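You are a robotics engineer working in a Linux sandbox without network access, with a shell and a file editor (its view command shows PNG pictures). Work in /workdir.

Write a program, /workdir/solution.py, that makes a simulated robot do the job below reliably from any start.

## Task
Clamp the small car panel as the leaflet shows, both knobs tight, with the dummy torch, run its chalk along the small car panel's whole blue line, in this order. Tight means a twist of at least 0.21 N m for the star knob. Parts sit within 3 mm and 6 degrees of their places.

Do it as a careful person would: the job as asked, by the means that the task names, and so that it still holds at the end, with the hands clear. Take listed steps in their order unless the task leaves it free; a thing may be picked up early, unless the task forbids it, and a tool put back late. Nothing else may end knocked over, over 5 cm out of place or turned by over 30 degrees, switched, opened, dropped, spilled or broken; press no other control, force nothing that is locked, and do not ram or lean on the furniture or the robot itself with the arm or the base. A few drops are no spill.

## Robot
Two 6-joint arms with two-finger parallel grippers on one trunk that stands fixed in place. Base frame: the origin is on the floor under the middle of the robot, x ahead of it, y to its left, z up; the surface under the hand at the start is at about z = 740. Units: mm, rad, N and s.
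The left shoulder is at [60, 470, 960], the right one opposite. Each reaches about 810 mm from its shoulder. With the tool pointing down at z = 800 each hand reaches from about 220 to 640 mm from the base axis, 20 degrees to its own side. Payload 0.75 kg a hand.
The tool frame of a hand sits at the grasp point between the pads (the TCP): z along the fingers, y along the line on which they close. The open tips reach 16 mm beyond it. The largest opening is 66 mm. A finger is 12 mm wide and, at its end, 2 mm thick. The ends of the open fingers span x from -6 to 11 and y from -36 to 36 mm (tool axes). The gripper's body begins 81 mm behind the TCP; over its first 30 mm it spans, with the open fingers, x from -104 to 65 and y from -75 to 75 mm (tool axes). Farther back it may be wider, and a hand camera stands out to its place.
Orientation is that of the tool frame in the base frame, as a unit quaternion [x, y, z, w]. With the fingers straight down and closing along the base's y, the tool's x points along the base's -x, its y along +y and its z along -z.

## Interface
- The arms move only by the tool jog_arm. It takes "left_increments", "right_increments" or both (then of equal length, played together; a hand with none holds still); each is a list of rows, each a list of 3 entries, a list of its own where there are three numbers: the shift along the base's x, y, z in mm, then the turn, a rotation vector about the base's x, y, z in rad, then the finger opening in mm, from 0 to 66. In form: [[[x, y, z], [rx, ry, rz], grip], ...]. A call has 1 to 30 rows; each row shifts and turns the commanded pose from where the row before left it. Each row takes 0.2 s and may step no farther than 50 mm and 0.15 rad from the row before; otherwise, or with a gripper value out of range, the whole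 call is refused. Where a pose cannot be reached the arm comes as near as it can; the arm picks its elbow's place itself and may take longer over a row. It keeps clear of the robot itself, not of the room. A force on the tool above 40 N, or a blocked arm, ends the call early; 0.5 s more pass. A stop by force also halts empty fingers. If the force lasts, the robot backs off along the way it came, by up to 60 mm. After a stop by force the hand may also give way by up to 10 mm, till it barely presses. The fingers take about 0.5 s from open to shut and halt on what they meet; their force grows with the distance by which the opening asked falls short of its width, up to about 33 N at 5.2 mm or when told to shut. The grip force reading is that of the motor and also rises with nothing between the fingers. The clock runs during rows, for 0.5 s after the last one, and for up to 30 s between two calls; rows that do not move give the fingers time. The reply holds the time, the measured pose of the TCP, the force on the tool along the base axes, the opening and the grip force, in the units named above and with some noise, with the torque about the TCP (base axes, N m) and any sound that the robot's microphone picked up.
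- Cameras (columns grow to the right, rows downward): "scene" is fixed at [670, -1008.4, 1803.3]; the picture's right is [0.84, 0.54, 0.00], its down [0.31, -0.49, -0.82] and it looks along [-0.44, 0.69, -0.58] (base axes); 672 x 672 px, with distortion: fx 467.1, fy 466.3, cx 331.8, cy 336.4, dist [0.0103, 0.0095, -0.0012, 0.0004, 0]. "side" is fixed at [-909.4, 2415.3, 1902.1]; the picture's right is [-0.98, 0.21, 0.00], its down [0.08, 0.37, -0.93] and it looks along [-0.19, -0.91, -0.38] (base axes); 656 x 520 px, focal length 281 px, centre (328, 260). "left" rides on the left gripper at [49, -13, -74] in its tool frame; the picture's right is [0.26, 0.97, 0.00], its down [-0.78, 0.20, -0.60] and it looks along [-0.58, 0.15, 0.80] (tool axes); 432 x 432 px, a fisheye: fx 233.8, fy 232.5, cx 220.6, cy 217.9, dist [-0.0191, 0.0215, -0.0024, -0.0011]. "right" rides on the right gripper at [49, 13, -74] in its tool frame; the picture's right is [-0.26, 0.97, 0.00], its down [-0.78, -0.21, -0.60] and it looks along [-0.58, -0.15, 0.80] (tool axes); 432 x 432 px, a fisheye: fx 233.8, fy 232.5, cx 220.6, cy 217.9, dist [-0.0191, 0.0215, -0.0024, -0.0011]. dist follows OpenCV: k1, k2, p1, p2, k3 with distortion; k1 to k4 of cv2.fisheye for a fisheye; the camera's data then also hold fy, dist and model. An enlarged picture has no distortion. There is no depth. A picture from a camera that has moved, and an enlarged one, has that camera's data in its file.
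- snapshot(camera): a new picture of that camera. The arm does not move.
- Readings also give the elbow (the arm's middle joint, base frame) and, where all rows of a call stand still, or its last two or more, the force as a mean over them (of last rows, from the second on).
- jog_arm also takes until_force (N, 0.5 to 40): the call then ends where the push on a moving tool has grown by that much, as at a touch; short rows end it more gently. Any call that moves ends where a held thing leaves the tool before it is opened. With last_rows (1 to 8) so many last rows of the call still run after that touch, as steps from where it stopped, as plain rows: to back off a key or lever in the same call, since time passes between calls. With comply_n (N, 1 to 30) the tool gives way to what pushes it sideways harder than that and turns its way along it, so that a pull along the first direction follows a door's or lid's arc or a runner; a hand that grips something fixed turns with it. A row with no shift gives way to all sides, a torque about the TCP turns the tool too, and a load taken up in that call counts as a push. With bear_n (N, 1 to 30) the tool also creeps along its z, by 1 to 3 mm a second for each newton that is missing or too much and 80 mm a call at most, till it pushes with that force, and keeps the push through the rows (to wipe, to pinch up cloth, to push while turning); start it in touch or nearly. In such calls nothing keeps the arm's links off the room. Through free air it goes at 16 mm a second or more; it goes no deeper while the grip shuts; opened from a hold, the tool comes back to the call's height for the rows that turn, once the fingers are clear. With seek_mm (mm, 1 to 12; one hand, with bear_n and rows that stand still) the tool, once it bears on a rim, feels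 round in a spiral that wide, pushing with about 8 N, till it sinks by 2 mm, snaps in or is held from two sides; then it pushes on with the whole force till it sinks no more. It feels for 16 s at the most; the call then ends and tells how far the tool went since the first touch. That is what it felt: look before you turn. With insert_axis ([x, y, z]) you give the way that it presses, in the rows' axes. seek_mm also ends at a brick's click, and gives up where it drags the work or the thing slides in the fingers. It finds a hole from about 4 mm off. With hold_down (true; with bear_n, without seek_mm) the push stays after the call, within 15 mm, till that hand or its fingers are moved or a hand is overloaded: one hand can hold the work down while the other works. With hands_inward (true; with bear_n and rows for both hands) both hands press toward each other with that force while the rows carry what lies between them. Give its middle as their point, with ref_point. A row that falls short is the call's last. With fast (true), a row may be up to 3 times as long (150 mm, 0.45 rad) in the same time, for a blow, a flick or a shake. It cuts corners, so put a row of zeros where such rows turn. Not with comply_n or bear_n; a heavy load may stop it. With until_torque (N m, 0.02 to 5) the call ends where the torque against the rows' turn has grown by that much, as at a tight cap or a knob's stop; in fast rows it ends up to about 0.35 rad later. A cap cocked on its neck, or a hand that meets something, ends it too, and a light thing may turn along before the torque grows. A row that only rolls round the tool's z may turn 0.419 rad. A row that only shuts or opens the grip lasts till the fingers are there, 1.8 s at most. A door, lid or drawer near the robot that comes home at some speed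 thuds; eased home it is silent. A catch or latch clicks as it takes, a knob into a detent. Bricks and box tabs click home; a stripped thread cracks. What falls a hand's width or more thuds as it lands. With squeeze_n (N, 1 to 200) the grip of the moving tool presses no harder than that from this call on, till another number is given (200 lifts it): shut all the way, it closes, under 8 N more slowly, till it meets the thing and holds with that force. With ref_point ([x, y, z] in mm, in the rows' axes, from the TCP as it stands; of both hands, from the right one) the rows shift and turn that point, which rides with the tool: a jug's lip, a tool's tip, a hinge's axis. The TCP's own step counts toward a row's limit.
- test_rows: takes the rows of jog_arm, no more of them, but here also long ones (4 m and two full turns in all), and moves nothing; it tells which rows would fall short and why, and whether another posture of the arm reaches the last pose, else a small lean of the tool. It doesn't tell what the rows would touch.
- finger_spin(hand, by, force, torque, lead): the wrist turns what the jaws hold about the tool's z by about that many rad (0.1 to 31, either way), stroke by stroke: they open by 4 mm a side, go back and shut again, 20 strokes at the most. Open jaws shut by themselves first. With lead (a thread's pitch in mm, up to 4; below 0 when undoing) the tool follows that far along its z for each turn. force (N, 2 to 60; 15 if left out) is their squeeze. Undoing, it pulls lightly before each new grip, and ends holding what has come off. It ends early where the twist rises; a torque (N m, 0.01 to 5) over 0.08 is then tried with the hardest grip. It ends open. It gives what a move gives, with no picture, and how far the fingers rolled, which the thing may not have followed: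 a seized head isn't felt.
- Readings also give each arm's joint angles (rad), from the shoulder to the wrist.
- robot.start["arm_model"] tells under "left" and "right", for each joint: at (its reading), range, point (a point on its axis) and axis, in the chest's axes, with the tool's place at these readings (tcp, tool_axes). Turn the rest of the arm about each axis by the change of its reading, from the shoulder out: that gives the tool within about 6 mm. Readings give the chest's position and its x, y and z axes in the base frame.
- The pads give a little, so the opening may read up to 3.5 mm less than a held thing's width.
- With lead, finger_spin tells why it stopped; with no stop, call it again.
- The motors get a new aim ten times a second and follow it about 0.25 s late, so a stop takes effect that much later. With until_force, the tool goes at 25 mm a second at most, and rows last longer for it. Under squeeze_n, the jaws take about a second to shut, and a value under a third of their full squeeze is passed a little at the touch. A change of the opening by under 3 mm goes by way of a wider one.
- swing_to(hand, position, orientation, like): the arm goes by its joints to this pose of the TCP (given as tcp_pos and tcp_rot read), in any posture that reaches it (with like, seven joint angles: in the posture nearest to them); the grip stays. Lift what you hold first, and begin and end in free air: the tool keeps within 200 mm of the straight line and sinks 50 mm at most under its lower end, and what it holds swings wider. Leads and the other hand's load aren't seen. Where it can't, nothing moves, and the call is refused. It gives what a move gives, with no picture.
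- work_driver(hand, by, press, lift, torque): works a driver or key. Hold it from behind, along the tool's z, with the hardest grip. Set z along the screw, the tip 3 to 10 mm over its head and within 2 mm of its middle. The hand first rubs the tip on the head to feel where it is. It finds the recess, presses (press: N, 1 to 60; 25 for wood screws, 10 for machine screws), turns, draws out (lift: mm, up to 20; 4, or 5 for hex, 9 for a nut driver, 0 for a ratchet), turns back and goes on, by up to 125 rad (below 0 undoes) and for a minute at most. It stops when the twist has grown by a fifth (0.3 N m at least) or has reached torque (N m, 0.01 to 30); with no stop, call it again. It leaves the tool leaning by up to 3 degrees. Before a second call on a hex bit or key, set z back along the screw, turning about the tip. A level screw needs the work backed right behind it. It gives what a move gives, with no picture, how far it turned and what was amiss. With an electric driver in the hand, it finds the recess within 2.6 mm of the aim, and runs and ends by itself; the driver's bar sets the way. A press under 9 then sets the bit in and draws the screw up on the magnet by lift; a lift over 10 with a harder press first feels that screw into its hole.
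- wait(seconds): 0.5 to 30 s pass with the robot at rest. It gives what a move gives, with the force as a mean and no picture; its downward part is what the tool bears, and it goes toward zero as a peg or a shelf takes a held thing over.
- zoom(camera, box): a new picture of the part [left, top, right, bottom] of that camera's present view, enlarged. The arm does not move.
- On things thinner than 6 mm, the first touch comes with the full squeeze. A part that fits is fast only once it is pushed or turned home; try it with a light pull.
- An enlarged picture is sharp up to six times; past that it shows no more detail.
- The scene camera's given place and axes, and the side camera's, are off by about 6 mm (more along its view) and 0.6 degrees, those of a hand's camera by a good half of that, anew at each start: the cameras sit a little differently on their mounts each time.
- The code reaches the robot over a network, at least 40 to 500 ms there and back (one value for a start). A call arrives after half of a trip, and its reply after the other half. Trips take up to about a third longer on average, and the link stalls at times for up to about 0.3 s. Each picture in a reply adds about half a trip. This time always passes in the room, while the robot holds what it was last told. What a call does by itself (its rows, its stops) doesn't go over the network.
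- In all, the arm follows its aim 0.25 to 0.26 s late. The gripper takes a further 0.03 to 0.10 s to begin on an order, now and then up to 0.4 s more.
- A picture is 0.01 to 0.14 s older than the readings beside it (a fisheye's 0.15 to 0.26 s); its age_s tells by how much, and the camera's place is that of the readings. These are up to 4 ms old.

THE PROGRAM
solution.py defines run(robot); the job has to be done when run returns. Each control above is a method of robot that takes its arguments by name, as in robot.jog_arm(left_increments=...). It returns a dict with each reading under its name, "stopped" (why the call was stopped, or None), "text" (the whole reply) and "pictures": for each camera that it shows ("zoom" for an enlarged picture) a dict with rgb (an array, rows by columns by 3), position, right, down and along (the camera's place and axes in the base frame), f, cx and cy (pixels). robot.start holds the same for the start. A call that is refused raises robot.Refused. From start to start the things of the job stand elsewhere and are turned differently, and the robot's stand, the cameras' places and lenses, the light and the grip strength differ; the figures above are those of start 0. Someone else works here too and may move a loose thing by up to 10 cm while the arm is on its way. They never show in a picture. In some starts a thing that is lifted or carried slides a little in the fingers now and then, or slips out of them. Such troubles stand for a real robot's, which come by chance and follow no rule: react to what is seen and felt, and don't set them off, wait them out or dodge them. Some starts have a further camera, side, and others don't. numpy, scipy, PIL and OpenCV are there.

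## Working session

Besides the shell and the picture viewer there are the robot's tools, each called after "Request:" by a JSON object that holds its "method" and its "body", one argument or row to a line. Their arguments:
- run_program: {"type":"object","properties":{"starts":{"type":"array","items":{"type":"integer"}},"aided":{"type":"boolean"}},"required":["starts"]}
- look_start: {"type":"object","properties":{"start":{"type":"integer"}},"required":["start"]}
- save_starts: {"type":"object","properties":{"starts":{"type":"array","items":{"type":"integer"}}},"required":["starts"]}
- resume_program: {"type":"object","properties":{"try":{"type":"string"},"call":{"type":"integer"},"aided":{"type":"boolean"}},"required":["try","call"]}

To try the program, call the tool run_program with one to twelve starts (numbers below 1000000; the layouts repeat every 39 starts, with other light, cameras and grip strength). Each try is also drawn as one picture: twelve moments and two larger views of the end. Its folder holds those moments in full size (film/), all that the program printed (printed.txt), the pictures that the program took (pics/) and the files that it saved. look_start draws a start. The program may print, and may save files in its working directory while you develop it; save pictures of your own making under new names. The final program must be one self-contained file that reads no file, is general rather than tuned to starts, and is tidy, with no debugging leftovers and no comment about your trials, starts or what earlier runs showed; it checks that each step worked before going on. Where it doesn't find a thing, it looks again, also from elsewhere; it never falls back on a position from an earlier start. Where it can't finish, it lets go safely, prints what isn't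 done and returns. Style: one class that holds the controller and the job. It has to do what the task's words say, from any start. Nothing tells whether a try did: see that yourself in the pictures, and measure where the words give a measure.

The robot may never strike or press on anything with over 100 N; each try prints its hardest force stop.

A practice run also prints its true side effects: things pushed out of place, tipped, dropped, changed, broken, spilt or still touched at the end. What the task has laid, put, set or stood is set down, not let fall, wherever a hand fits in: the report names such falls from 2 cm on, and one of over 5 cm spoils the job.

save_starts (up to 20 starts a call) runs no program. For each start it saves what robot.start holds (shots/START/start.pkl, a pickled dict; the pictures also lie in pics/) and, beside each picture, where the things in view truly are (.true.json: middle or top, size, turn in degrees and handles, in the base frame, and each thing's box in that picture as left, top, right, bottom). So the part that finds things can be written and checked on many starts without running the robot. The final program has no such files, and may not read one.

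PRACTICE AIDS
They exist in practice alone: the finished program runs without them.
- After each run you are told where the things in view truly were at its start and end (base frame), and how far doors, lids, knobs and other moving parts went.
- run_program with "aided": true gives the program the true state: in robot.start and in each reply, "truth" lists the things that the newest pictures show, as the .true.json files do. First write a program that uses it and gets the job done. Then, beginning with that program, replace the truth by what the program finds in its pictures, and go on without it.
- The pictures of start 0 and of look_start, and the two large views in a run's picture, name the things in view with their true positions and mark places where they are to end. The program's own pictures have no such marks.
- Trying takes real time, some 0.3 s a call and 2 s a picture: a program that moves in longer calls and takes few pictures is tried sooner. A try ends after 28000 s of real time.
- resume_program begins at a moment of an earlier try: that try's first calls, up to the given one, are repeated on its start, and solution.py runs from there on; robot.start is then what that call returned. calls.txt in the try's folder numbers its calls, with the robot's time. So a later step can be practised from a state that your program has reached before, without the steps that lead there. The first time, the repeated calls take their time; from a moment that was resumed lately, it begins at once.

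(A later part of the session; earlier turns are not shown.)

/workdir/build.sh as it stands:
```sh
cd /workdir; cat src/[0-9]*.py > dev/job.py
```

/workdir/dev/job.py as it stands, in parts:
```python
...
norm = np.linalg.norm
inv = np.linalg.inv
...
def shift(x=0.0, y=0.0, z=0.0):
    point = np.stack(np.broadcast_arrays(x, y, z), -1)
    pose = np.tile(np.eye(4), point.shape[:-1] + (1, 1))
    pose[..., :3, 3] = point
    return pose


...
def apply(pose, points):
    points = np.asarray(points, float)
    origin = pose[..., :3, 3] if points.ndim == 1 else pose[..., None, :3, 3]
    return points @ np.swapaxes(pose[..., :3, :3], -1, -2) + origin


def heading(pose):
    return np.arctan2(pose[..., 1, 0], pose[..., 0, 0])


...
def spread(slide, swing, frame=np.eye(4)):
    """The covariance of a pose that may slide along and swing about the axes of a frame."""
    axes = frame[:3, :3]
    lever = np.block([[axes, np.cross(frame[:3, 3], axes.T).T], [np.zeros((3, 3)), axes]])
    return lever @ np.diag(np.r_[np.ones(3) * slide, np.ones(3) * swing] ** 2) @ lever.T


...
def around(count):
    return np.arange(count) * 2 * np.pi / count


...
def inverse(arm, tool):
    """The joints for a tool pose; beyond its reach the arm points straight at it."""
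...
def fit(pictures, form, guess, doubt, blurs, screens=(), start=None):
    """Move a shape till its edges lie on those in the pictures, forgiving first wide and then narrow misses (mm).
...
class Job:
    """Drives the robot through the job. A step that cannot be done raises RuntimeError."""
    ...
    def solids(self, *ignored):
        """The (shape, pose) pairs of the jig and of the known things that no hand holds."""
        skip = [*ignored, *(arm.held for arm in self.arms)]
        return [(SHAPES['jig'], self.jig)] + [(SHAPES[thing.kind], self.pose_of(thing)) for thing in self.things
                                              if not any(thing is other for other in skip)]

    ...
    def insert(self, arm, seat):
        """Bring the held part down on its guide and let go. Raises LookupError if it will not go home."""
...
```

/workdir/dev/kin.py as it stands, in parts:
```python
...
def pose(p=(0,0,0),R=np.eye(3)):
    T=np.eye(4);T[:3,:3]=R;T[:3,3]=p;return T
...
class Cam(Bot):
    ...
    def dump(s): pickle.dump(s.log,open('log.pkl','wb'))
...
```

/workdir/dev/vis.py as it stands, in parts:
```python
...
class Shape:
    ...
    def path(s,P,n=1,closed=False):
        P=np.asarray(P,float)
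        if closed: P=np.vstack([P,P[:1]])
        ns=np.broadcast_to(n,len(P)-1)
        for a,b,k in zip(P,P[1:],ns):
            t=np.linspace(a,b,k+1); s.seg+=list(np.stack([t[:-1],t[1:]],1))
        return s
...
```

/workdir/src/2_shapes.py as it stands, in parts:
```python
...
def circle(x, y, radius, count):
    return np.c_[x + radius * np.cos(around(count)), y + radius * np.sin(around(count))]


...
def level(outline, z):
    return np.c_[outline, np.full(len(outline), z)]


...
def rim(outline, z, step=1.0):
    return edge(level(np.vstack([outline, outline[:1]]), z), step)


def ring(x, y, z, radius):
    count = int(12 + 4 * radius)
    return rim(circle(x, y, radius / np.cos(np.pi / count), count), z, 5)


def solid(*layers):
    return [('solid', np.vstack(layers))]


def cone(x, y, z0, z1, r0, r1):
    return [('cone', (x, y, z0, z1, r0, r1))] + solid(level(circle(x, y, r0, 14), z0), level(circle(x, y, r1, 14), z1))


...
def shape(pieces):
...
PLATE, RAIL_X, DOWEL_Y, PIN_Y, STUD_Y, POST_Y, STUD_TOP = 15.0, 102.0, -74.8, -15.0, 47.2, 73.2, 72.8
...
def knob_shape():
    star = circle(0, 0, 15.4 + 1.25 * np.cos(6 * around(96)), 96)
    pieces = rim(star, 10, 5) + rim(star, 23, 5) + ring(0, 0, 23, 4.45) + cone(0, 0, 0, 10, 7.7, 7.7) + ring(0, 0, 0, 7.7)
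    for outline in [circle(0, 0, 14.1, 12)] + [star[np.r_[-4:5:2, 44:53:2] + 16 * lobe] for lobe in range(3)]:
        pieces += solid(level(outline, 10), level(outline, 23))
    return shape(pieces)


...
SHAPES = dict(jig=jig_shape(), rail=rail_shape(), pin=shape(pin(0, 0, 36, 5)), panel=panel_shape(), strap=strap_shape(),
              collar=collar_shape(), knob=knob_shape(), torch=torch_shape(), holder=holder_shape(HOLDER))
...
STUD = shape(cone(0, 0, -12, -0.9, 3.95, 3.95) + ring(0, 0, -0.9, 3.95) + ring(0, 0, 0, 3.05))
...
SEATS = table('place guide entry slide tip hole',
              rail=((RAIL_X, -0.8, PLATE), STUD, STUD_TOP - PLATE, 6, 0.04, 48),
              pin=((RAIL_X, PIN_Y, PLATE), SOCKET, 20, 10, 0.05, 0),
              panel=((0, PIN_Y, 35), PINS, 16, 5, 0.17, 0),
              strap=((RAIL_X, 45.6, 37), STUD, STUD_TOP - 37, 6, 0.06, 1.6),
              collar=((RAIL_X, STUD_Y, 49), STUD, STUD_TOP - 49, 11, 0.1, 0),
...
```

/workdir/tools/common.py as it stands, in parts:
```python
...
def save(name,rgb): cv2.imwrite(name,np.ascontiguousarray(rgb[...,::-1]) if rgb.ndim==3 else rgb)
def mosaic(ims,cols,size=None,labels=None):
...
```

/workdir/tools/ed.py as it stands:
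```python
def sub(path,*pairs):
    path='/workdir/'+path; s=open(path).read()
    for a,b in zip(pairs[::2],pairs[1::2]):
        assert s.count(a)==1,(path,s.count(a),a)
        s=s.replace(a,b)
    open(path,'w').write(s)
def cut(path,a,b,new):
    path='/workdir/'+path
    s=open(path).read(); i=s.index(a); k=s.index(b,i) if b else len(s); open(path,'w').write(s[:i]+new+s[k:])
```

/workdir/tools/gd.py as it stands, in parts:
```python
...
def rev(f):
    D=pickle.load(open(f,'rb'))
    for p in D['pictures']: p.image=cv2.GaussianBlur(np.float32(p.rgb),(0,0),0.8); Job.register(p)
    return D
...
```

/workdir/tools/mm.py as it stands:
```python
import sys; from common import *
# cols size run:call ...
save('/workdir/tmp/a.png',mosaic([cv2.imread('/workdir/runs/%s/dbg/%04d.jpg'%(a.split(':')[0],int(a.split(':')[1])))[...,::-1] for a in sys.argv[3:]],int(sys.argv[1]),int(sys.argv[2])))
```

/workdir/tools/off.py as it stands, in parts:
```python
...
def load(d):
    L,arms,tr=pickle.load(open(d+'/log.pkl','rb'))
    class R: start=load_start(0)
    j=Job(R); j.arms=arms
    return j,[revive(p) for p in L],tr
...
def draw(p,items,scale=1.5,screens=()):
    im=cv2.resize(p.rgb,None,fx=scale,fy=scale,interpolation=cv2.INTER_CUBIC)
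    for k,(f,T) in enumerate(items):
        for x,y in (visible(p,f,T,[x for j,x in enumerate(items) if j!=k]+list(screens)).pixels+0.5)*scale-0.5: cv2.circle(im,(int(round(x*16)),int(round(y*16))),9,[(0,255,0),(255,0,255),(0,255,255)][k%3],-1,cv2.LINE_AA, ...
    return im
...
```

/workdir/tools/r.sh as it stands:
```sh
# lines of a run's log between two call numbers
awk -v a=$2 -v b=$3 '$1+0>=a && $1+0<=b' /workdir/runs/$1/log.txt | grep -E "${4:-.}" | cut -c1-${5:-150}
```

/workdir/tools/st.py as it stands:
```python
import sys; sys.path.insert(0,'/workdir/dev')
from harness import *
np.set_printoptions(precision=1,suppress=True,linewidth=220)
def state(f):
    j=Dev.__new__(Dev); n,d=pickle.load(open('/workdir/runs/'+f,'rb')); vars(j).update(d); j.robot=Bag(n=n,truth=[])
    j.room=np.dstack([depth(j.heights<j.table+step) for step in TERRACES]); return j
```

View /workdir/tmp/a.png

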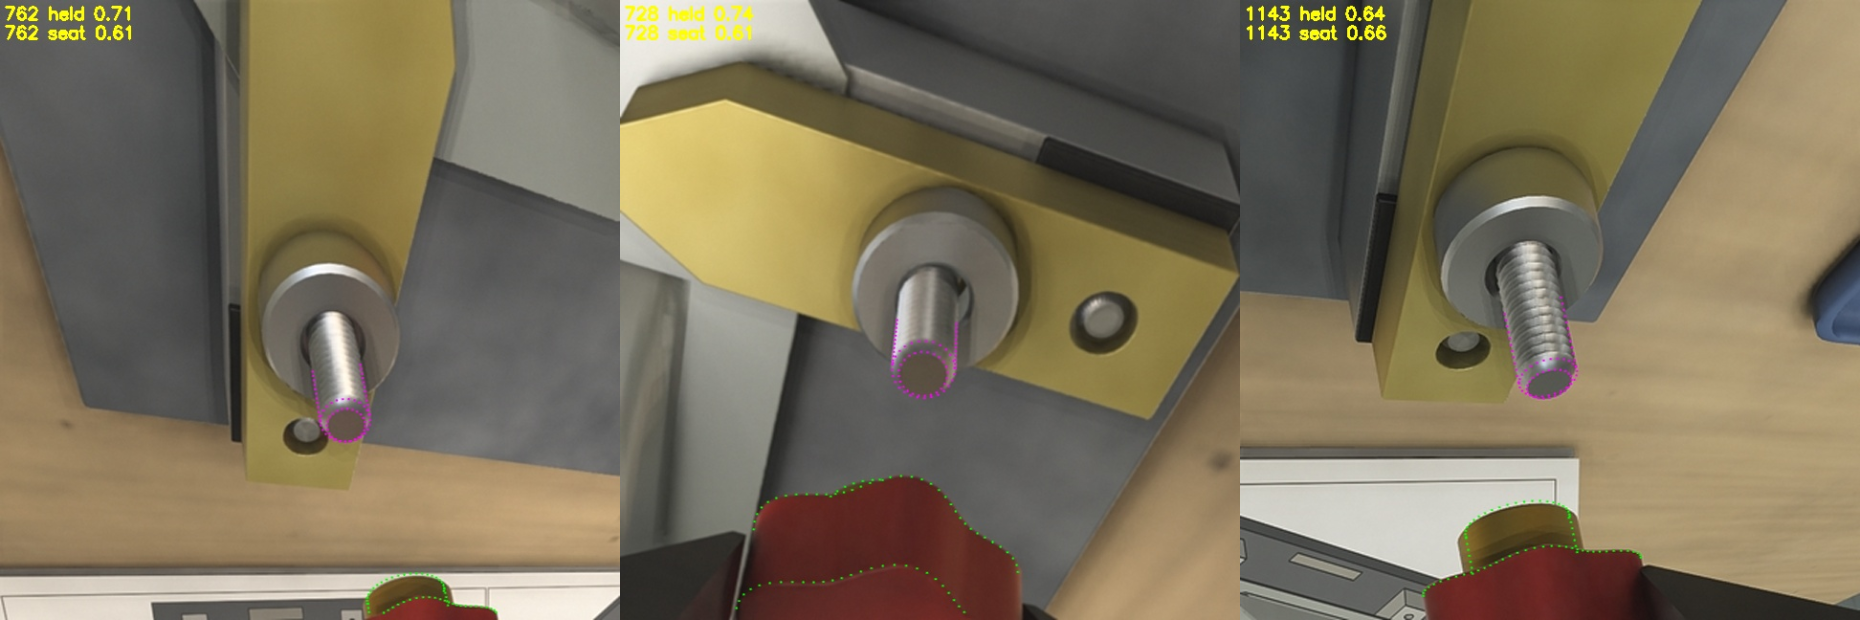

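```bash
cd /workdir/tools && cat > fitknob.py <<'E'
from gd import *
from off import draw
def form(R,A,h0,h1,rh,ro,ch=0):
    star=circle(0,0,R+A*np.cos(6*around(96)),96)
    pieces=rim(star,h0,5)+rim(star,h1,5)+ring(0,0,h1,ro)+cone(0,0,0,h0,rh,rh)+ring(0,0,0,rh)
    for o in [circle(0,0,R-A-.05,12)]+[star[np.r_[-4:5:2,44:53:2]+16*l] for l in range(3)]: pieces+=solid(level(o,h0),level(o,h1))
    return shape(pieces)
D=[]
for f in sorted(glob.glob('/workdir/runs/031*/dbg/*_locate.pkl')):
    d=pickle.load(open(f,'rb'))
    if d['kind']=='knob' and d['pictures'][0].fisheye is None and d['sight'].score>.55: D.append(rev(f))
print(len(D),[t for t in D[0]['truth'] if 'knob' in t['name']][0])
sl=lambda d:(lambda r:norm(r[:2])/r[2])(d['pictures'][0].pose[:3,3]-d['sight'].pose[:3,3])
D.sort(key=sl); D=D[::-1][:24:3]+D[:12:3]; print([round(sl(d),1) for d in D])
ims=[draw(d['pictures'][0],[(SHAPES['knob'],d['sight'].pose)],460/d['pictures'][0].rgb.shape[0]) for d in D[:8:2]+D[8:]]
save('/workdir/tmp/a.png',mosaic(ims,4)); pickle.dump(D,open('/tmp/kn.pkl','wb'))
E
python3 fitknob.py | cut -c1-400
```

```text
40 {'name': 'star knob', 'centre': [494.0, -95.0, 756.0], 'size': [33.0, 33.0, 23.0], 'yaw': -102.0, 'tilt': 0, 'foot_top_z': [745.0, 768.0]}
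[np.float64(2.3), np.float64(1.8), np.float64(1.3), np.float64(1.3), np.float64(1.2), np.float64(1.1), np.float64(1.0), np.float64(0.9), np.float64(0.5), np.float64(0.6), np.float64(0.7), np.float64(0.8)]
```

View /workdir/tmp/a.png

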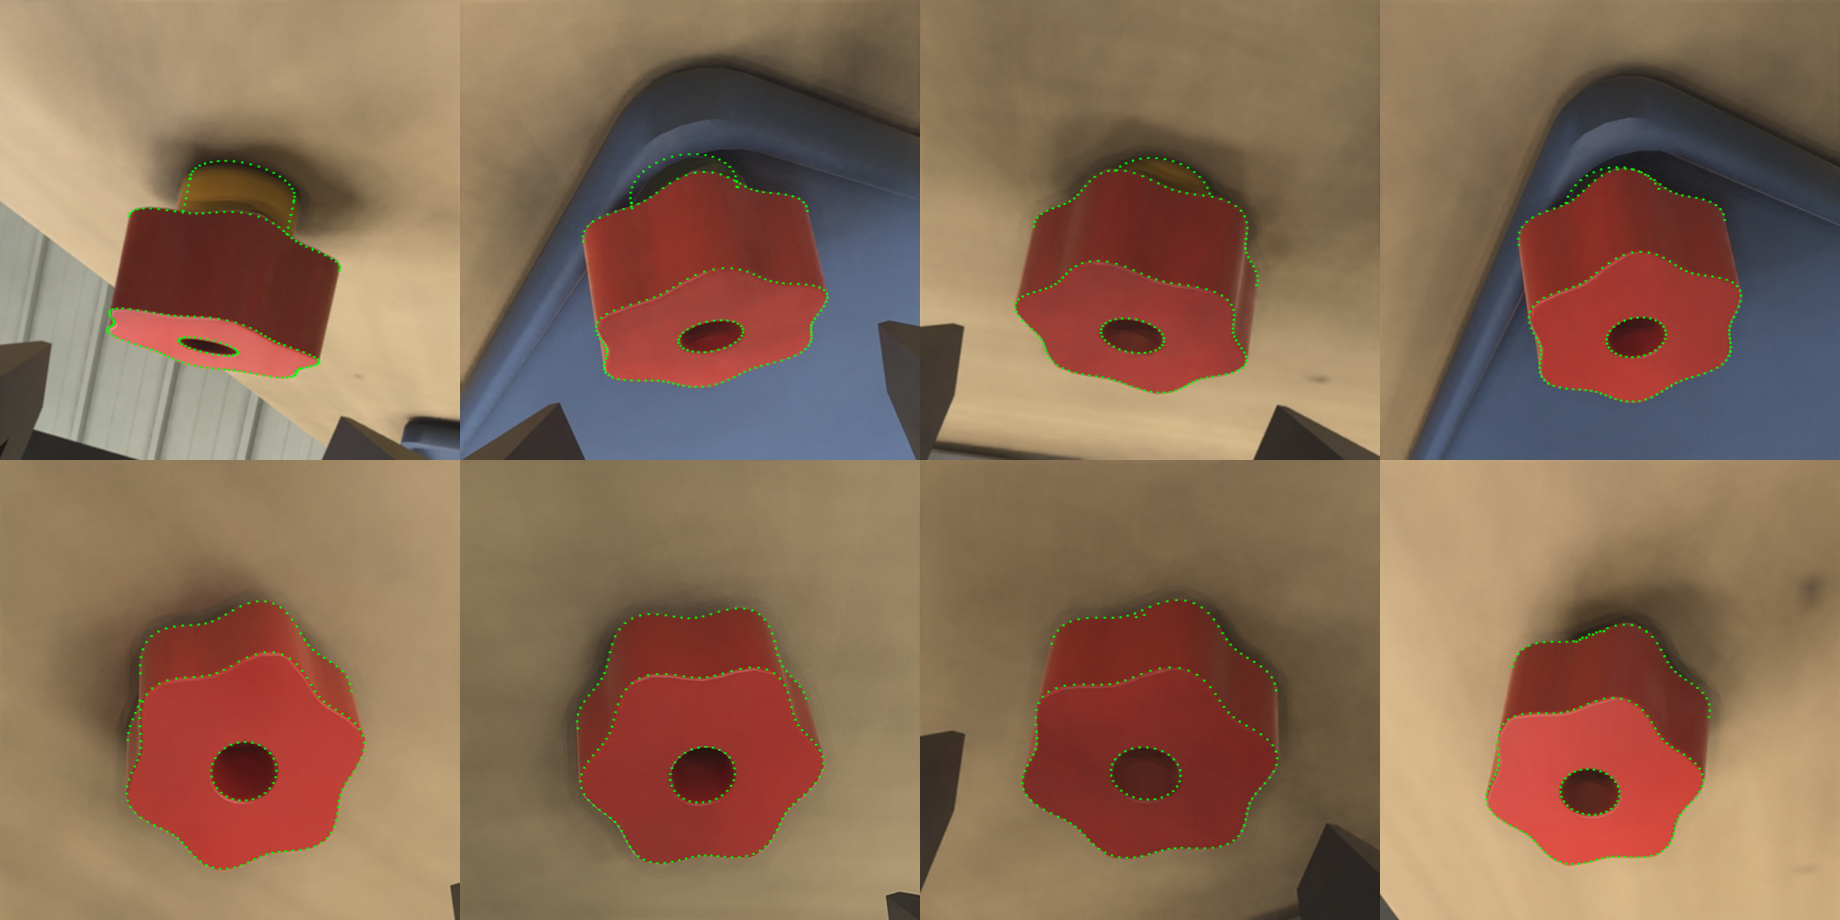

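```bash
cd /workdir/tools && cat > scale.py <<'E'
from gd import *
from collections import defaultdict
R=defaultdict(list)
for run in sorted(glob.glob('/workdir/runs/031*')):
    last=None
    for f in sorted(glob.glob(run+'/dbg/*_locate.pkl')):
        d=pickle.load(open(f,'rb')); n=int(os.path.basename(f)[:4]); k=d['kind']
        if (d['pictures'][0].fisheye is None or SHAPES[k].radius>=50) and d['sight'].score>.55:
            d=rev(f); p=d['pictures'][0]; s=fit([p],SHAPES[k],d['sight'].pose,spread(5,.03),(1,.6,.35,.2)); c=p.pose[:3,3]; r=apply(s.pose,SHAPES[k].middle)-c
            if last and n-last[0]<12 and last[3]==k and norm(c-last[1])>20:
                dc,dr=c-last[1],r-last[2]; R[k].append(-(dc@dr)/(dr@dr))
            last=n,c,r,k
for k,v in R.items(): print(k,len(v),np.round(np.percentile(v,[25,50,75]),3).tolist())
E
python3 scale.py; cat > fitknob2.py <<'E'
from gd import *
exec(open('fitknob.py').read().split('D=[]')[0])
D=pickle.load(open('/tmp/kn.pkl','rb'))[:6]
for run,k,S,H,F in pickle.load(open('/tmp/gd.pkl','rb')):
    if k=='knob': D.append(dict(pictures=S['pictures'],sight=Bag(pose=H)))
def sc(x):
    f=form(*x); return np.mean([fit(d['pictures'],f,d['sight'].pose,spread(3,.05),(.8,.4,.2)).score for d in D])
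x=np.array([15.4,1.25,9.2,22.2,8.5,4.45]); b=sc(x); print(sc([15.4,1.25,10,23,7.7,4.45]),b)
for st in(.3,.15):
  for v in([0,.5,0,0,0,0],[0,0,1,1,0,0],[0,0,0,1,0,0],[0,0,0,0,1,0],[0,0,0,0,0,.5]):
    for sg in(1,-1):
        while (c:=sc(x+sg*st*np.array(v)))>b: b=c; x=x+sg*st*np.array(v)
  print(x.round(2).tolist(),b)
E
python3 fitknob2.py
```

```text
rail 29 [0.982, 0.991, 0.998]
pin 16 [0.986, 0.993, 1.01]
panel 6 [0.999, 1.001, 1.003]
strap 32 [0.974, 0.985, 0.992]
collar 24 [0.992, 0.996, 1.006]
knob 20 [1.009, 1.014, 1.018]
torch 5 [0.98, 0.984, 0.984]
0.738468638459626 0.7753324225038911
[15.4, 1.25, 8.9, 22.2, 8.8, 4.45] 0.8010014782012442
[15.4, 1.25, 8.6, 21.9, 8.8, 4.38] 0.8095971816489458
```

```bash
cd /workdir && python3 - <<'E'
import sys; sys.path.insert(0,'tools')
from ed import *
sub('src/2_shapes.py','''    star = circle(0, 0, 15.4 + 1.25 * np.cos(6 * around(96)), 96)
    pieces = rim(star, 10, 5) + rim(star, 23, 5) + ring(0, 0, 23, 4.45) + cone(0, 0, 0, 10, 7.7, 7.7) + ring(0, 0, 0, 7.7)
    for outline in [circle(0, 0, 14.1, 12)] + [star[np.r_[-4:5:2, 44:53:2] + 16 * lobe] for lobe in range(3)]:
        pieces += solid(level(outline, 10), level(outline, 23))''','''    star = circle(0, 0, 15.7 + 1.28 * np.cos(6 * around(96)), 96)
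    pieces = rim(star, 9.1, 5) + rim(star, 22.7, 5) + ring(0, 0, 22.7, 4.5) + cone(0, 0, 0, 9.1, 9, 9) + ring(0, 0, 0.2, 9)
    for outline in [circle(0, 0, 14.35, 12)] + [star[np.r_[-4:5:2, 44:53:2] + 16 * lobe] for lobe in range(3)]:
        pieces += solid(level(outline, 9.1), level(outline, 22.7))''')
E
sh build.sh; cd tools; cat > gd2.py <<'E'
from gd import *
O=pickle.load(open('/tmp/gd.pkl','rb')); E={}
def stud(foot): return shape(cone(0,0,foot-STUD_TOP,-.9,3.95,3.95)+ring(0,0,-.9,3.95)+ring(0,0,0,3.05)+(ring(0,0,53.3-STUD_TOP,3.95) if foot<53 else [])+(ring(0,0,foot-STUD_TOP,3.95) if foot<16 else []))
for run,k,D,H,F in O:
    if k=='pin' or D['sight'].score<.48: continue
    P=D['pictures']; j=Job.__new__(Job); j.things=D['things']; j.jig=D['jig']; j.arms=[P[0].arm]
    seen=D['sight'].pose; ray=P[0].pose[:3,3]-seen[:3,3]; u=ray[:2]/norm(ray[:2]); final=F[-1].copy()
    if k=='knob':
        H2=fit(P,SHAPES[k],H,spread(3,.05),np.geomspace(2,.2,6)).pose; final+=H2[:3,3]-H[:3,3]; H=H2
    scr=[(SHAPES[k],H)]+j.solids()[1:]; hi=[s for s in scr if apply(s[1],s[0].corners)[:,2].max()>seen[2,3]+5]
    est=dict(fixed=seen)
    S=stud(SEATS[k].place[2] if k!='knob' else 57)
    for sz in(.5,1.5): est['iso%.1f'%sz]=fit(P[-1:],STUD,seen,spread([2,2,sz],1e-4),(.7,.5,.3,.2),hi).pose
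    for sz in(.5,1.5): est['long%.1f'%sz]=fit(P[-1:],S,seen,spread([2,2,sz],.004),(.7,.5,.3,.2),hi).pose
    loc=apply(inv(j.jig),seen[:3,3]); M=shift(np.sign(loc[0])*RAIL_X,STUD_Y,STUD_TOP)
    est['jig']=fit(P,SHAPES['jig'],seen@inv(M),spread(2,.005,M),(1.5,1,.7,.5,.3),scr).pose@M
    est['jigzoom']=fit(P[-1:],SHAPES['jig'],seen@inv(M),spread(2,.005,M),(1,.7,.5,.3,.2),scr).pose@M
    for n,T in est.items():
        e=final-T[:3,3]; E.setdefault(n,[]).append([e[:2]@u,e[:2]@[-u[1],u[0]],e[2]+SEATS[k].entry,list(SEATS).index(k)])
np.set_printoptions(precision=2)
for n,v in E.items():
    v=np.array(v); print(n.ljust(8),'mean',v.mean(0)[:3],'sd',v.std(0)[:3],'max',np.abs(v).max(0)[:3],'by kind',*['%.1f±%.1f'%(v[v[:,3]==i,0].mean(),v[v[:,3]==i,0].std()) for i in(0,3,4,5)])
E
python3 gd2.py
```

```text
fixed    mean [ 0.47 -0.15  0.51] sd [1.12 0.51 1.06] max [3.43 1.21 2.78] by kind 0.8±1.2 0.5±0.9 0.0±0.9 0.4±1.4
iso0.5   mean [ 0.41 -0.14  0.47] sd [0.94 0.51 0.98] max [2.35 1.2  3.03] by kind 0.9±0.7 0.3±0.8 -0.0±0.9 0.3±1.1
iso1.5   mean [ 0.46 -0.14  0.61] sd [1.1  0.51 1.25] max [2.73 1.2  3.51] by kind 1.4±0.6 0.1±0.8 -0.1±1.0 0.1±1.3
long0.5  mean [ 0.33 -0.15  0.42] sd [0.92 0.51 0.85] max [2.51 1.2  2.77] by kind 0.9±0.7 0.3±0.7 -0.2±0.9 0.3±1.1
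long1.5  mean [ 0.3  -0.15  0.42] sd [0.99 0.51 0.98] max [2.12 1.21 2.83] by kind 1.0±0.7 0.2±0.7 -0.3±1.0 0.1±1.1
jig      mean [-0.23 -0.15 -0.25] sd [0.91 0.5  0.78] max [1.84 1.17 2.33] by kind 0.1±0.9 0.0±0.7 -0.7±1.0 -0.5±0.8
jigzoom  mean [-0.06 -0.15 -0.14] sd [0.91 0.51 0.7 ] max [1.9  1.24 1.64] by kind 0.2±1.0 -0.1±0.7 -0.5±0.9 0.0±0.8
```

```bash
cd /workdir/tools; cat > gd3.py <<'E'
from gd import *
O=pickle.load(open('/tmp/gd.pkl','rb')); E={}; SC=[]
for run,k,D,H,F in O:
    if k=='pin': continue
    P=D['pictures']; j=Job.__new__(Job); j.things=D['things']; j.jig=D['jig']; j.arms=[P[0].arm]
    seen=D['sight'].pose; ray=P[0].pose[:3,3]-seen[:3,3]; u=ray[:2]/norm(ray[:2]); final=F[-1].copy()
    if k=='knob':
        H2=fit(P,SHAPES[k],H,spread(3,.05),np.geomspace(2,.2,6)).pose; final+=H2[:3,3]-H[:3,3]; H=H2
    scr=[(SHAPES[k],H)]+j.solids()[1:]; hi=[s for s in scr if apply(s[1],s[0].corners)[:,2].max()>seen[2,3]+5]
    loc=apply(inv(j.jig),seen[:3,3]); M=shift(np.sign(loc[0])*RAIL_X,STUD_Y,STUD_TOP); est={}
    w=max((fit(P[:1],SHAPES['jig'],j.jig,spread([4,4,2],.008,M),np.geomspace(b,.6,6),scr) for b in(8,3)),key=lambda s:s.found); est['wide']=w.pose@M
    b=fit(P,SHAPES['jig'],w.pose,spread(1,.004,M),(1.5,1,.6,.3),scr); est['both']=b.pose@M
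    z=fit(P[-1:],SHAPES['jig'],w.pose,spread(1,.004,M),(1.5,1,.6,.3,.2),scr); est['zoom']=z.pose@M
    g=fit(P[-1:],STUD,w.pose@M,spread(.5,.001),(1,.6,.4,.25),hi); est['stud']=g.pose
    g2=fit(P[-1:],STUD,z.pose@M,spread(.3,.001),(.6,.4,.25),hi); est['zstud']=g2.pose
    SC.append([w.score,w.found,z.score,g.score,g2.score,np.degrees(heading(inv(j.jig)@w.pose))])
    for n,T in est.items():
        e=final-T[:3,3]; E.setdefault(n,[]).append([e[:2]@u,e[:2]@[-u[1],u[0]],e[2]+SEATS[k].entry,list(SEATS).index(k)])
np.set_printoptions(precision=2)
for n,v in E.items():
    v=np.array(v); print(n.ljust(8),'mean',v.mean(0)[:3],'sd',v.std(0)[:3],'max',np.abs(v).max(0)[:3],'by kind',*['%.1f±%.1f'%(v[v[:,3]==i,0].mean(),v[v[:,3]==i,0].std()) for i in(0,3,4,5)])
print(np.percentile(SC,[0,10,50,90,100],axis=0))
E
time python3 gd3.py; sh r.sh 031_start17 379 700 "plan|inserted|guide|held|trying" 130 | head -44
```

```text
wide     mean [-0.36 -0.09 -0.25] sd [1.13 0.61 1.03] max [3.57 1.45 3.59] by kind -0.2±0.9 0.1±0.9 -0.5±1.2 -0.9±1.3
both     mean [-0.32 -0.1  -0.35] sd [1.08 0.53 1.  ] max [3.99 1.17 4.17] by kind 0.0±0.8 0.1±0.8 -0.6±1.0 -0.9±1.4
zoom     mean [-0.31 -0.09 -0.43] sd [1.19 0.53 1.17] max [4.81 1.17 5.22] by kind 0.0±0.9 -0.0±0.7 -0.5±1.0 -0.8±1.7
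stud     mean [-0.22 -0.11 -0.21] sd [1.15 0.52 1.07] max [3.79 1.19 4.01] by kind 0.2±0.8 0.1±0.9 -0.5±1.2 -0.8±1.4
zstud    mean [-0.29 -0.09 -0.37] sd [1.21 0.54 1.19] max [4.86 1.2  5.33] by kind 0.1±0.9 -0.1±0.7 -0.5±1.0 -0.8±1.8
[[  0.61  80.37   0.39   0.39   0.36  -0.62]
 [  0.69  89.19   0.49   0.48   0.48  -0.17]
 [  0.74 115.3    0.6    0.58   0.58  -0.03]
 [  0.77 147.8    0.68   0.68   0.68   0.15]
 [  0.84 211.6    0.75   0.74   0.74   0.27]]
379 547 == plan strap right 6.5 tilt 18 [0.0, 0.0, -0.0] [ 463.2 -167.2  744.1] 0 [350. -50. 740.] False
397 571 held strap 0.84 [-0.1 -0.1 -0.1  0.1 -0.6  0.2] w 23.4 2
399 575 held strap 0.73 [-0.2 -0.3  0.2  0.1 -0.7  0.3] w 23.4 1
407 585 == plan strap left 4.0 tilt 54 [0.0, 0.0, 0.0] [350.2 -48.  741. ] 0 [610.2 126.3 777.8] True
425 610 held strap 0.74 [-0.4  0.2  0.5  0.2 -0.2  0.1] w 23.1 4
429 620 held strap 0.8 [-0.3  0.2  0.5  0.1 -0.1  0.1] w 23.1 2
429 620 guide 0.57 42 [ 1.4  2.2 -0. ]
436 628 held strap 0.79 [-0.3  0.1  0.7  0.1 -0.1  0.1] w 23.1 2
436 628 inserted strap [ 1.8 -1.3 38.1] [-0.  -0.6 -0.1] entry 35.8
445 638 held strap 0.79 [-0.3  0.1  0.6  0.1 -0.1  0.1] w 23.1 5
445 638 inserted strap [ 2.7  1.  36.1] [ 0.2 -0.7  0.2] entry 35.8
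456 652 held strap 0.8 [-0.3  0.1  0.6 -0.  -0.1  0. ] w 23.1 3
456 652 inserted strap [ 1.9 -0.7 35.6] [ 0.4 -0.7 -0. ] entry 35.8
464 661 held strap 0.78 [-0.2  0.1  0.5 -0.1 -0.  -0. ] w 23.1 2
464 661 inserted strap [ 4.7 -0.5 36.1] [-0.2 -0.6  0.4] entry 35.8
473 672 held strap 0.78 [ 1.3  0.2  1.6 -0.3  1.5 -0.2] w 23.1 4
473 672 inserted strap [ 0.5  1.2 35.9] [ 1.8 -0.3  0.2] entry 35.8
479 678 held strap 0.77 [ 1.2  0.1  1.6 -0.2  1.4 -0.1] w 23.1 2
479 678 inserted strap [ 1.1 -2.  35.7] [ 0.2 -0.7 -0.2] entry 35.8
484 682 held strap 0.78 [ 1.2  0.2  1.6 -0.3  1.4 -0.2] w 23.1 4
484 682 inserted strap [ 2.   0.8 35.6] [ 0.2 -0.4 -0. ] entry 35.8
494 695 held strap 0.79 [ 1.2  0.2  1.6 -0.2  1.4 -0.2] w 23.1 2
494 695 inserted strap [ 0.7 -0.1 36. ] [ 0.3 -0.7  0. ] entry 35.8
502 704 held strap 0.78 [ 1.2  0.2  1.6 -0.3  1.4 -0.2] w 23.1 2
502 704 inserted strap [ 2.5 -2.2 35.7] [ 0.3 -0.5 -0. ] entry 35.8
510 713 held strap 0.77 [ 1.3  0.2  1.6 -0.3  1.4 -0.2] w 23.1 3
510 713 inserted strap [ 2.4 -0.7 35.8] [ 0.4 -0.2 -0.1] entry 35.8
517 721 held strap 0.78 [ 1.3  0.1  1.6 -0.2  1.4 -0.2] w 23.1 4
517 721 inserted strap [ 1.8 -0.3 35.8] [ 0.2 -0.6 -0. ] entry 35.8
521 736 held strap 0.74 [ 1.5  0.5  1.6 -0.7  1.7 -0.5] w 23.1 3
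527 744 == plan strap left 6.4 tilt 36 [0.0, -0.0, -0.0] [544.4 339.1 747.7] 0 [610.2 126.3 777.8] True
544 762 held strap 0.82 [-0.9  0.   0.3 -0.5 -0.2 -0.7] w 23.6 2
548 773 held strap 0.77 [-1.1  0.3  1.4 -0.6 -0.6 -0.8] w 23.6 3
548 773 guide 0.54 41 [ 0.7  2.9 -0. ]
559 788 held strap 0.81 [-1.3  0.2  1.8 -0.6 -0.8 -0.8] w 23.6 2
559 788 inserted strap [-0.9  0.7 37.5] [0.3 0.6 0. ] entry 35.8
566 796 held strap 0.81 [-1.3  0.2  1.9 -0.5 -0.8 -0.7] w 23.6 5
566 796 inserted strap [ 1.9  0.4 35.9] [-0.1 -0.3 -0.1] entry 35.8
574 806 held strap 0.8 [-1.3  0.2  1.7 -0.5 -1.1 -0.6] w 23.6 0
574 806 inserted strap [ 1.1  0.1 35.6] [ 0.1  0.1 -0.1] entry 35.8
582 816 held strap 0.8 [-1.3  0.2  1.7 -0.4 -1.9 -0.6] w 23.6 1
582 816 inserted strap [ 2.  -0.6 35.9] [-0.8  0.1 -0.1] entry 35.8
587 821 held strap 0.83 [-1.3  0.2  1.7 -0.4 -1.9 -0.5] w 23.6 0
587 821 inserted strap [ 0.5  1.2 35.8] [ 0.  -0.3 -0.3] entry 35.8
real	0m9.545s
user	0m8.983s
sys	0m0.379s
```

```bash
cd /workdir/tools; for s in 13 17; do grep -B16 -m1 "held up" ../runs/031_start$s/log.txt | grep -vE "route" | cut -c1-140; grep -c "held up" ../runs/031_start$s/log.txt; done; python3 - <<'E'
from st import *
for f in sorted(glob.glob('/workdir/runs/031_start4/pics/*.true.json'))[-3:]: print(f)
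E
tail -c 1500 ../runs/031_start4/printed.txt; ls ../runs/031_start4/pics | tail -40 | tr '\n' ' '
```

```text
653 884   lower [-1.1 -2.2 -2.1] [3.  3.1] [0.4 1.1 4.5]
654 884   lower [-1.3 -2.2 -2.2] [4.8 5.2] [-3.8 -0.5  6.3]
655 884 held collar 0.66 [-0.4  0.1  0.  -0.7 -0.2  0.3] w 20.7 3
655 884 inserted collar [ 0.5  0.3 -0.7] [ 0.4  0.2 -0.1] entry 23.8
659 889 inspect collar 0.81 [-1.4  1.5 -0.3  0.3 -0.3 -0. ]
660 891 MARK collar1 real 1164 cpu 46
660 891 == plan collar right 5.1 tilt -36 [0.0, 0.0, -0.0] [ 475.  -375.4  739.1] 0 [597.1 -53.9 789.9] True
666 903 locate collar 0.78 [ 1.2  0.5 -0.2 -1.9 -4.9 -0.2]
668 906   hover [-3.5 -0.6 -1.7] [0. 0. 0.] [-0.7  0.4  0. ]
669 908   hover [ 0.6 -0.4  0.9] [-3.1 -0.6 -1.5] [-0.5  0.3  0. ]
672 909 locate collar 0.77 [ 0.8 -0.5  0.9 -2.9 -3.3 -0.2]
672 909   lower [  0.    0.  -10.2] [0. 0.] [-4.1 -0.9  1.6]
673 910   lower [ 1.   0.2 -5.1] [ 0.4 -0.2] [-3.1  0.1  2. ]
674 911   lower [ 0.3  0.3 -3.3] [6.4 3. ] [-6.5  1.4  8. ]
the fingers were held up beside the collar; trying again
3
648 904   hover [ 0.1  3.6 -5.7] [10.6  6.3 -9. ] [ 32.1 -10.6 -36.7]
649 906   hover [-0.2  3.8 -6. ] [10.2  6.4 -9. ] [ 32.2 -10.7 -36.8]
650 907   hover [ 0.6  3.3 -5.6] [ 9.8  6.5 -9. ] [ 32.2 -10.7 -36.8]
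651 909   hover [-0.2  3.7 -6.4] [ 9.6  6.6 -9. ] [ 32.3 -10.8 -36.5]
652 910   hover [ 1.1  3.6 -6.2] [ 9.2  6.7 -9. ] [ 32.3 -10.7 -36.7]
655 912 locate strap 0.71 [ 0.2 -0.   0.7 -0.3 -0.2 -0.1]
657 919   hover [ 2.5  4.5 -5.6] [ 9.2  6.7 -9. ] [ 37.  -12.1 -41.8]
658 920   hover [ 1.7  5.2 -5.4] [10.2  6.4 -9. ] [ 36.8 -12.4 -42. ]
659 922   hover [-0.4  4.2 -5.3] [10.3  6.3 -9. ] [ 37.  -12.5 -42.3]
660 923   hover [-1.1  4.  -7.8] [ 9.7  6.5 -9. ] [ 37.2 -12.5 -42. ]
661 925   hover [ 1.2  2.4 -7.6] [ 8.9  6.7 -9. ] [ 37.1 -12.4 -42. ]
662 926   hover [ 2.3  2.8 -5.7] [ 9.1  6.7 -9. ] [ 36.8 -12.5 -42. ]
663 928   hover [ 1.1  3.  -5.7] [ 9.6  6.5 -9. ] [ 36.7 -12.4 -42.2]
666 929 locate strap 0.72 [-1.6 -0.4 -0.1 -0.3  0.1  1.7]
666 929   lower [  0.    0.  -20.3] [0. 0.] [-7.   0.6  1.5]
667 931   lower [ -1.1  -0.6 -20. ] [3.8 4.7] [-6.8 -1.7  5.3]
the fingers were held up beside the strap; trying again
3
MARK survey call 61
MARK rail1 call 113
MARK rail2 call 189
MARK pin1 call 234
MARK pin2 call 275
MARK panel1 call 312
MARK strap1 call 357
MARK strap2 call 429
MARK collar1 call 492
MARK collar2 call 557
MARK knob1 call 617
RuntimeError: a step went wrong again and again
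MARK error call 730
745_left.json 745_left.png 748_left.json 748_left.png 749_zoom.json 749_zoom.png 751_left.json 751_left.png 754_left.json 754_left.png 755_zoom.json 755_zoom.png 757_left.json 757_left.png 759_left.json 759_left.png 761_left.json 761_left.png 763_left.json 763_left.png 765_left.json 765_left.png 768_left.json 768_left.png 770_left.json 770_left.png 772_left.json 772_left.png 774_left.json 774_left.png 777_left.json 777_left.png 778_zoom.json 778_zoom.png 780_left.json 780_left.png 783_left.json 783_left.png 784_zoom.json 784_zoom.png 
```

```bash
cd /workdir/tools; sh r.sh 031_start17 612 648 "plan|route|STOP|locate|held|hover|lower" 170 | tail -22; grep -n STOP ../runs/031_start*/log.txt | cut -c9-150 | head -20; python3 - <<'E'
from st import *
for f in sorted(glob.glob('/workdir/runs/031_start17/dbg/0[67]*_locate.pkl'))[::2]:
    d=pickle.load(open(f,'rb')); p=d['pictures'][0]; print(f[-16:],inverse(p.arm,p.read).round(2).tolist(),p.read[:3,3])
j=state('031_start17/mark_survey.pkl'); print(j.readings['arm_model']['left']['range'])
E
sh r.sh 031_start17 640 900 "plan" 170;  python3 mm.py 3 600 031_start13:671 031_start17:642 031_start17:654
```

```text
622 863   lower [ -0.7  -0.8 -37.9] [5.2 2.1] [6.1 0.4 4.7]
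623 863 held strap 0.79 [-1.5  0.1  1.2 -0.1 -7.3 -0.1] w 23.6 5
625 866   hover [-0.5 -0.6  0.9] [ 1.2 -1.4  2.9] [-0.2  0.4  0. ]
626 867   hover [-0.2 -0.6 -0.8] [ 0.8 -1.9  3.7] [-0.2  0.3  0.2]
626 867   lower [  0.    0.  -45.6] [0. 0.] [ 1.1 -0.4 -0.4]
627 868   lower [  0.9  -0.2 -40.2] [ 1.2 -1.5] [ 0.4 -0.5  0.8]
628 869   lower [ -0.5   0.1 -40.2] [5.2 2.2] [3.5 0.3 4.8]
629 869 held strap 0.8 [-1.4  0.1  1.1 -0.1 -7.5 -0.1] w 23.4 4
630 871 route 3.6 7 [604. 174. 918.] [313. -44. 920.] [313. -44. 783.]
632 878 held strap 0.69 [-1.1  0.1  1.   0.2 -7.5  0.2] w 23.4 4
634 881   hover [1.  2.6 2.1] [0. 0. 0.] [ 0.2 -0.2  0.6]
634 881   lower [  0.    0.  -10.9] [0. 0.] [-6.   0.1  0.7]
635 882   lower [-0.5  0.3 -8.6] [-0.4  0.6] [-5.  -0.5  0.3]
636 883   lower [ 0.4 -0.2 -4.7] [ 0.  -0.2] [-5.1 -0.1  0.7]
637 884   lower [-0.6 -0.8 -4.6] [1.9 2.7] [-5.8 -0.   2.6]
638 884   lower [-2.1 -1.4 -4.4] [3.5 5.3] [-6.5 -1.   4.2]
640 889 == plan strap left 6.9 tilt -45 [0.0, -0.0, 0.0] [349.3 -51.4 740.4] 0 [610.2 126.3 777.8] True
640 889 route 0.6 1 [313. -47. 810.] [334. -49. 812.] [334. -49. 800.]
644 895 locate strap 0.73 [-1.1  0.1 -0.8  2.3 -0.6  0.3]
646 901   hover [ 11.6   4.1 -11.9] [0. 0. 0.] [ 32.2 -10.4 -37.6]
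647 903   hover [ 0.6  5.6 -5.4] [10.4  3.7 -9. ] [ 32.1 -10.7 -36.8]
648 904   hover [ 0.1  3.6 -5.7] [10.6  6.3 -9. ] [ 32.1 -10.6 -36.7]
031_start13/log.txt:107:   [151] STOP jog_arm stopped in row 9 (right hand): the held thing left the tool; the commanded pose is now the measu
031_start17/log.txt:839:   [950] STOP jog_arm stopped in row 10 (left hand): the held thing left the tool; the commanded pose is now the measu
031_start4/log.txt:525:   [635] STOP jog_arm stopped in row 30 (right hand): the held thing left the tool; the commanded pose is now the measu
031_start8/log.txt:751:   [737] STOP jog_arm stopped in row 25 (right hand): the force on the tool passed its limit at 47 N (the readings are 
031_start8/log.txt:753:   [738] STOP jog_arm stopped in row 4 (right hand): the force on the tool passed its limit at 47 N (the readings are f
/0643_locate.pkl [-1.29, 1.03, 1.12, 0.91, 0.87, 0.67] [333.9 -44.3 804.8]
/0654_locate.pkl [-1.29, 1.1, 1.08, 0.91, 0.84, 0.54] [334.9 -50.8 776.6]
/0665_locate.pkl [-1.28, 1.1, 1.07, 0.89, 0.83, 0.44] [336.  -50.9 777.2]
/0671_locate.pkl [-1.3, 1.0, 1.12, 0.85, 0.9, 0.46] [325.9 -43.5 814.9]
/0682_locate.pkl [-1.29, 1.13, 1.01, 0.86, 0.9, 0.42] [333.4 -55.4 777.1]
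/0693_locate.pkl [-1.29, 1.13, 1.01, 0.87, 0.9, 0.41] [333.2 -53.8 777. ]
/0704_locate.pkl [-1.31, 1.17, 0.92, 0.83, 1.0, 0.38] [330.2 -55.8 777. ]
/0711_locate.pkl [-1.33, 1.11, 0.9, 0.78, 1.12, 0.37] [320.8 -52.4 815.8]
/0722_locate.pkl [-1.32, 1.33, 0.6, 0.75, 1.26, 0.34] [331.5 -67.3 777.4]
/0733_locate.pkl [-1.32, 1.33, 0.58, 0.75, 1.26, 0.34] [331.7 -68.5 778. ]
/0744_locate.pkl [-1.32, 1.34, 0.56, 0.74, 1.28, 0.32] [331.5 -69.4 777.7]
/0754_locate.pkl [0.92, 1.06, 0.9, 0.15, 1.4, -2.6] [342.5 -54.7 800. ]
/0760_locate.pkl [0.91, 1.11, 0.92, 0.15, 1.33, -2.62] [342.2 -55.3 769.4]
/0783_locate.pkl [-1.3, 1.05, 1.13, 1.03, 0.85, 1.33] [338.8 -49.4 803.6]
/0789_locate.pkl [-1.29, 1.12, 1.13, 1.09, 0.81, 1.26] [343.2 -46.3 767.4]
[[-3.05433, 3.05433], [-1.81514, 1.22173], [0.0, 0.0], [0.03491, 3.10669], [-3.05433, 3.05433], [-1.8326, 2.19911], [-3.05433, 3.05433]]
640 889 == plan strap left 6.9 tilt -45 [0.0, -0.0, 0.0] [349.3 -51.4 740.4] 0 [610.2 126.3 777.8] True
668 934 == plan strap left 6.9 tilt -45 [0.0, -0.0, 0.0] [346.7 -51.7 740.1] 0 [610.2 126.3 777.8] True
708 1002 == plan strap left 7.1 tilt -45 [0.0, -0.0, 0.0] [342.6 -59.2 740.5] 0 [610.2 126.3 777.8] True
748 1070 == plan strap right 9.7 tilt 18 [-0.0, 0.0, 0.0] [343.6 -66.1 740.3] 0 [350. -50. 740.] False
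777 1117 == plan strap left 6.9 tilt -45 [0.0, -0.0, 0.0] [352.8 -49.7 740.6] 0 [610.2 126.3 777.8] True
797 1151 == plan strap left 8.2 tilt -45 [0.0, -0.0, 0.0] [355.1 -55.8 738.2] 0 [610.2 126.3 777.8] True
839 1216 == plan collar right 2.5 tilt 14 [0.0, 0.0, 0.0] [ 543.1 -343.5  738.9] 0 [336. -64. 740.] False
867 1260 == plan collar left 0.0 tilt 18 [-0.0, -0.0, 0.0] [337.3 -60.3 740.2] 0 [406.3 132.4 789.8] True[ WARN:0@0.010] global loadsave.cpp:275 findDecoder imread_('/workdir/runs/031_start17/dbg/0642.jpg'): can't open/read file: check file path/integrity
Traceback (most recent call last):
  File "/workdir/tools/mm.py", line 3, in <module>
    save('/workdir/tmp/a.png',mosaic([cv2.imread('/workdir/runs/%s/dbg/%04d.jpg'%(a.split(':')[0],int(a.split(':')[1])))[...,::-1] for a in sys.argv[3:]],int(sys.argv[1]),int(sys.argv[2])))
                                      ~~~~~~~~~~~~~~~~~~~~~~~~~~~~~~~~~~~~~~~~~~~~~~~~~~~~~~~~~~~~~~~~~~~~~~~~~~~~~~~~~~^^^^^^^^^^
TypeError: 'NoneType' object is not subscriptable
```

```bash
cd /workdir/tools; python3 - <<'E'
from st import *
for f in sorted(glob.glob('/workdir/runs/031_start17/dbg/06[234]*.pkl')):
    d=pickle.load(open(f,'rb')); p=d['pictures'][0]; print(f[-16:],inverse(p.arm,p.read).round(2).tolist(),p.read[:3,3])
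E
sed -n 628,646p ../runs/031_start17/calls.txt | tr '\n' ';'; python3 mm.py 3 600 031_start13:671 031_start17:643 031_start17:654; sh r.sh 031_start13 674 741 "plan|lower|gripped" 120 | head -24
```

```text
bg/0623_held.pkl [-0.34, 1.29, 0.43, -0.51, 1.3, 1.33] [613.5 176.5 827.9]
bg/0629_held.pkl [-0.35, 1.28, 0.43, -0.46, 1.29, 1.3] [613.1 175.7 830.1]
bg/0632_held.pkl [-1.26, 1.05, 1.09, 0.61, 0.85, -1.48] [315.3 -39.7 777.7]
/0643_locate.pkl [-1.29, 1.03, 1.12, 0.91, 0.87, 0.67] [333.9 -44.3 804.8]
/0644_locate.pkl [-1.29, 1.03, 1.12, 0.91, 0.87, 0.67] [333.9 -44.3 804.8]
628 869.0 s jog_arm;629 869.2 s snapshot;630 871.3 s jog_arm;631 878.0 s jog_arm;632 878.2 s snapshot;633 879.3 s jog_arm;634 880.9 s jog_arm;635 881.8 s jog_arm;636 882.7 s jog_arm;637 883.6 s jog_arm;638 884.5 s jog_arm;639 886.5 s jog_arm;640 888.8 s jog_arm;641 894.0 s jog_arm;642 895.2 s wait;643 895.4 s snapshot;644 895.8 s zoom;645 900.2 s jog_arm;646 901.1 s jog_arm;674 911   lower [ 0.3  0.3 -3.3] [6.4 3. ] [-6.5  1.4  8. ]
675 913 == plan collar right 3.5 tilt -36 [-0.0, 0.0, -0.0] [ 477.  -375.4  739.8] 0 [597.1 -53.9 789.9] True
685 926   lower [  0.    0.  -11.9] [0. 0.] [-6.7 -0.7  1.5]
686 928   lower [-0.1 -0.5 -7.9] [0.5 1.1] [-4.4  0.9  2. ]
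687 929   lower [ 0.3 -0.7 -4.7] [2.5 2.8] [-5.7 -1.7  4. ]
688 930   lower [ 0.2 -0.7 -4.5] [9.2 7.3] [-8.9 -0.1 10.7]
689 932 == plan collar right 3.4 tilt -40 [0.0, -0.0, 0.0] [ 474.6 -376.6  740.3] 0 [597.1 -53.9 789.9] True
700 946   lower [  0.    0.  -14.2] [0. 0.] [-3.  -1.1  0.9]
701 947   lower [ 1.3  0.3 -9.3] [0.  0.3] [-2.7  0.3  0.9]
702 948   lower [ 1.1  0.3 -6.2] [9.3 2.2] [-7.1 -2.5 10.2]
703 950 == plan collar right 5.1 tilt -36 [0.0, 0.0, 0.0] [ 476.3 -373.6  739. ] 0 [597.1 -53.9 789.9] True
714 968   lower [  0.    0.  -12.3] [0. 0.] [-3.4 -0.6  2.4]
715 969   lower [ 0.2  0.1 -8.1] [-0.7  0.7] [-3.4 -0.3  1.7]
716 970   lower [ 0.4  0.  -3.5] [1.8 1. ] [-4.3  0.   4.2]
717 971   lower [ 0.2  0.3 -3.3] [7.8 4.3] [-8.2  0.  10.2]
718 972 gripped 19.5 [-0.7 -0.6  2.9]
726 986   lower [  0.   0. -34.] [0. 0.] [ 1.1 -0.1  1.2]
727 987   lower [  1.6  -0.4 -28.7] [-1.3 -1.2] [-1.3 -0.  -0.1]
728 988   lower [  0.3  -1.  -26.8] [0.6 0.8] [-2.5 -0.2  1.8]
729 989   lower [  0.3  -0.7 -22.3] [0.4 0.3] [ 3.5 -0.3  1.6]
730 990   lower [  0.1  -0.7 -18.2] [0.  0.1] [-4.4 -0.9  1.2]
731 990   lower [  0.1  -0.7 -13.8] [ 1.1 -0.3] [-2.5 -0.5  2.3]
732 991   lower [ -0.   -0.4 -10.1] [-0.5  0. ] [ 0.6 -0.   0.7]
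733 992   lower [ 0.3 -0.4 -6.1] [0.6 0. ] [ 3.6 -0.4  1.8]
```

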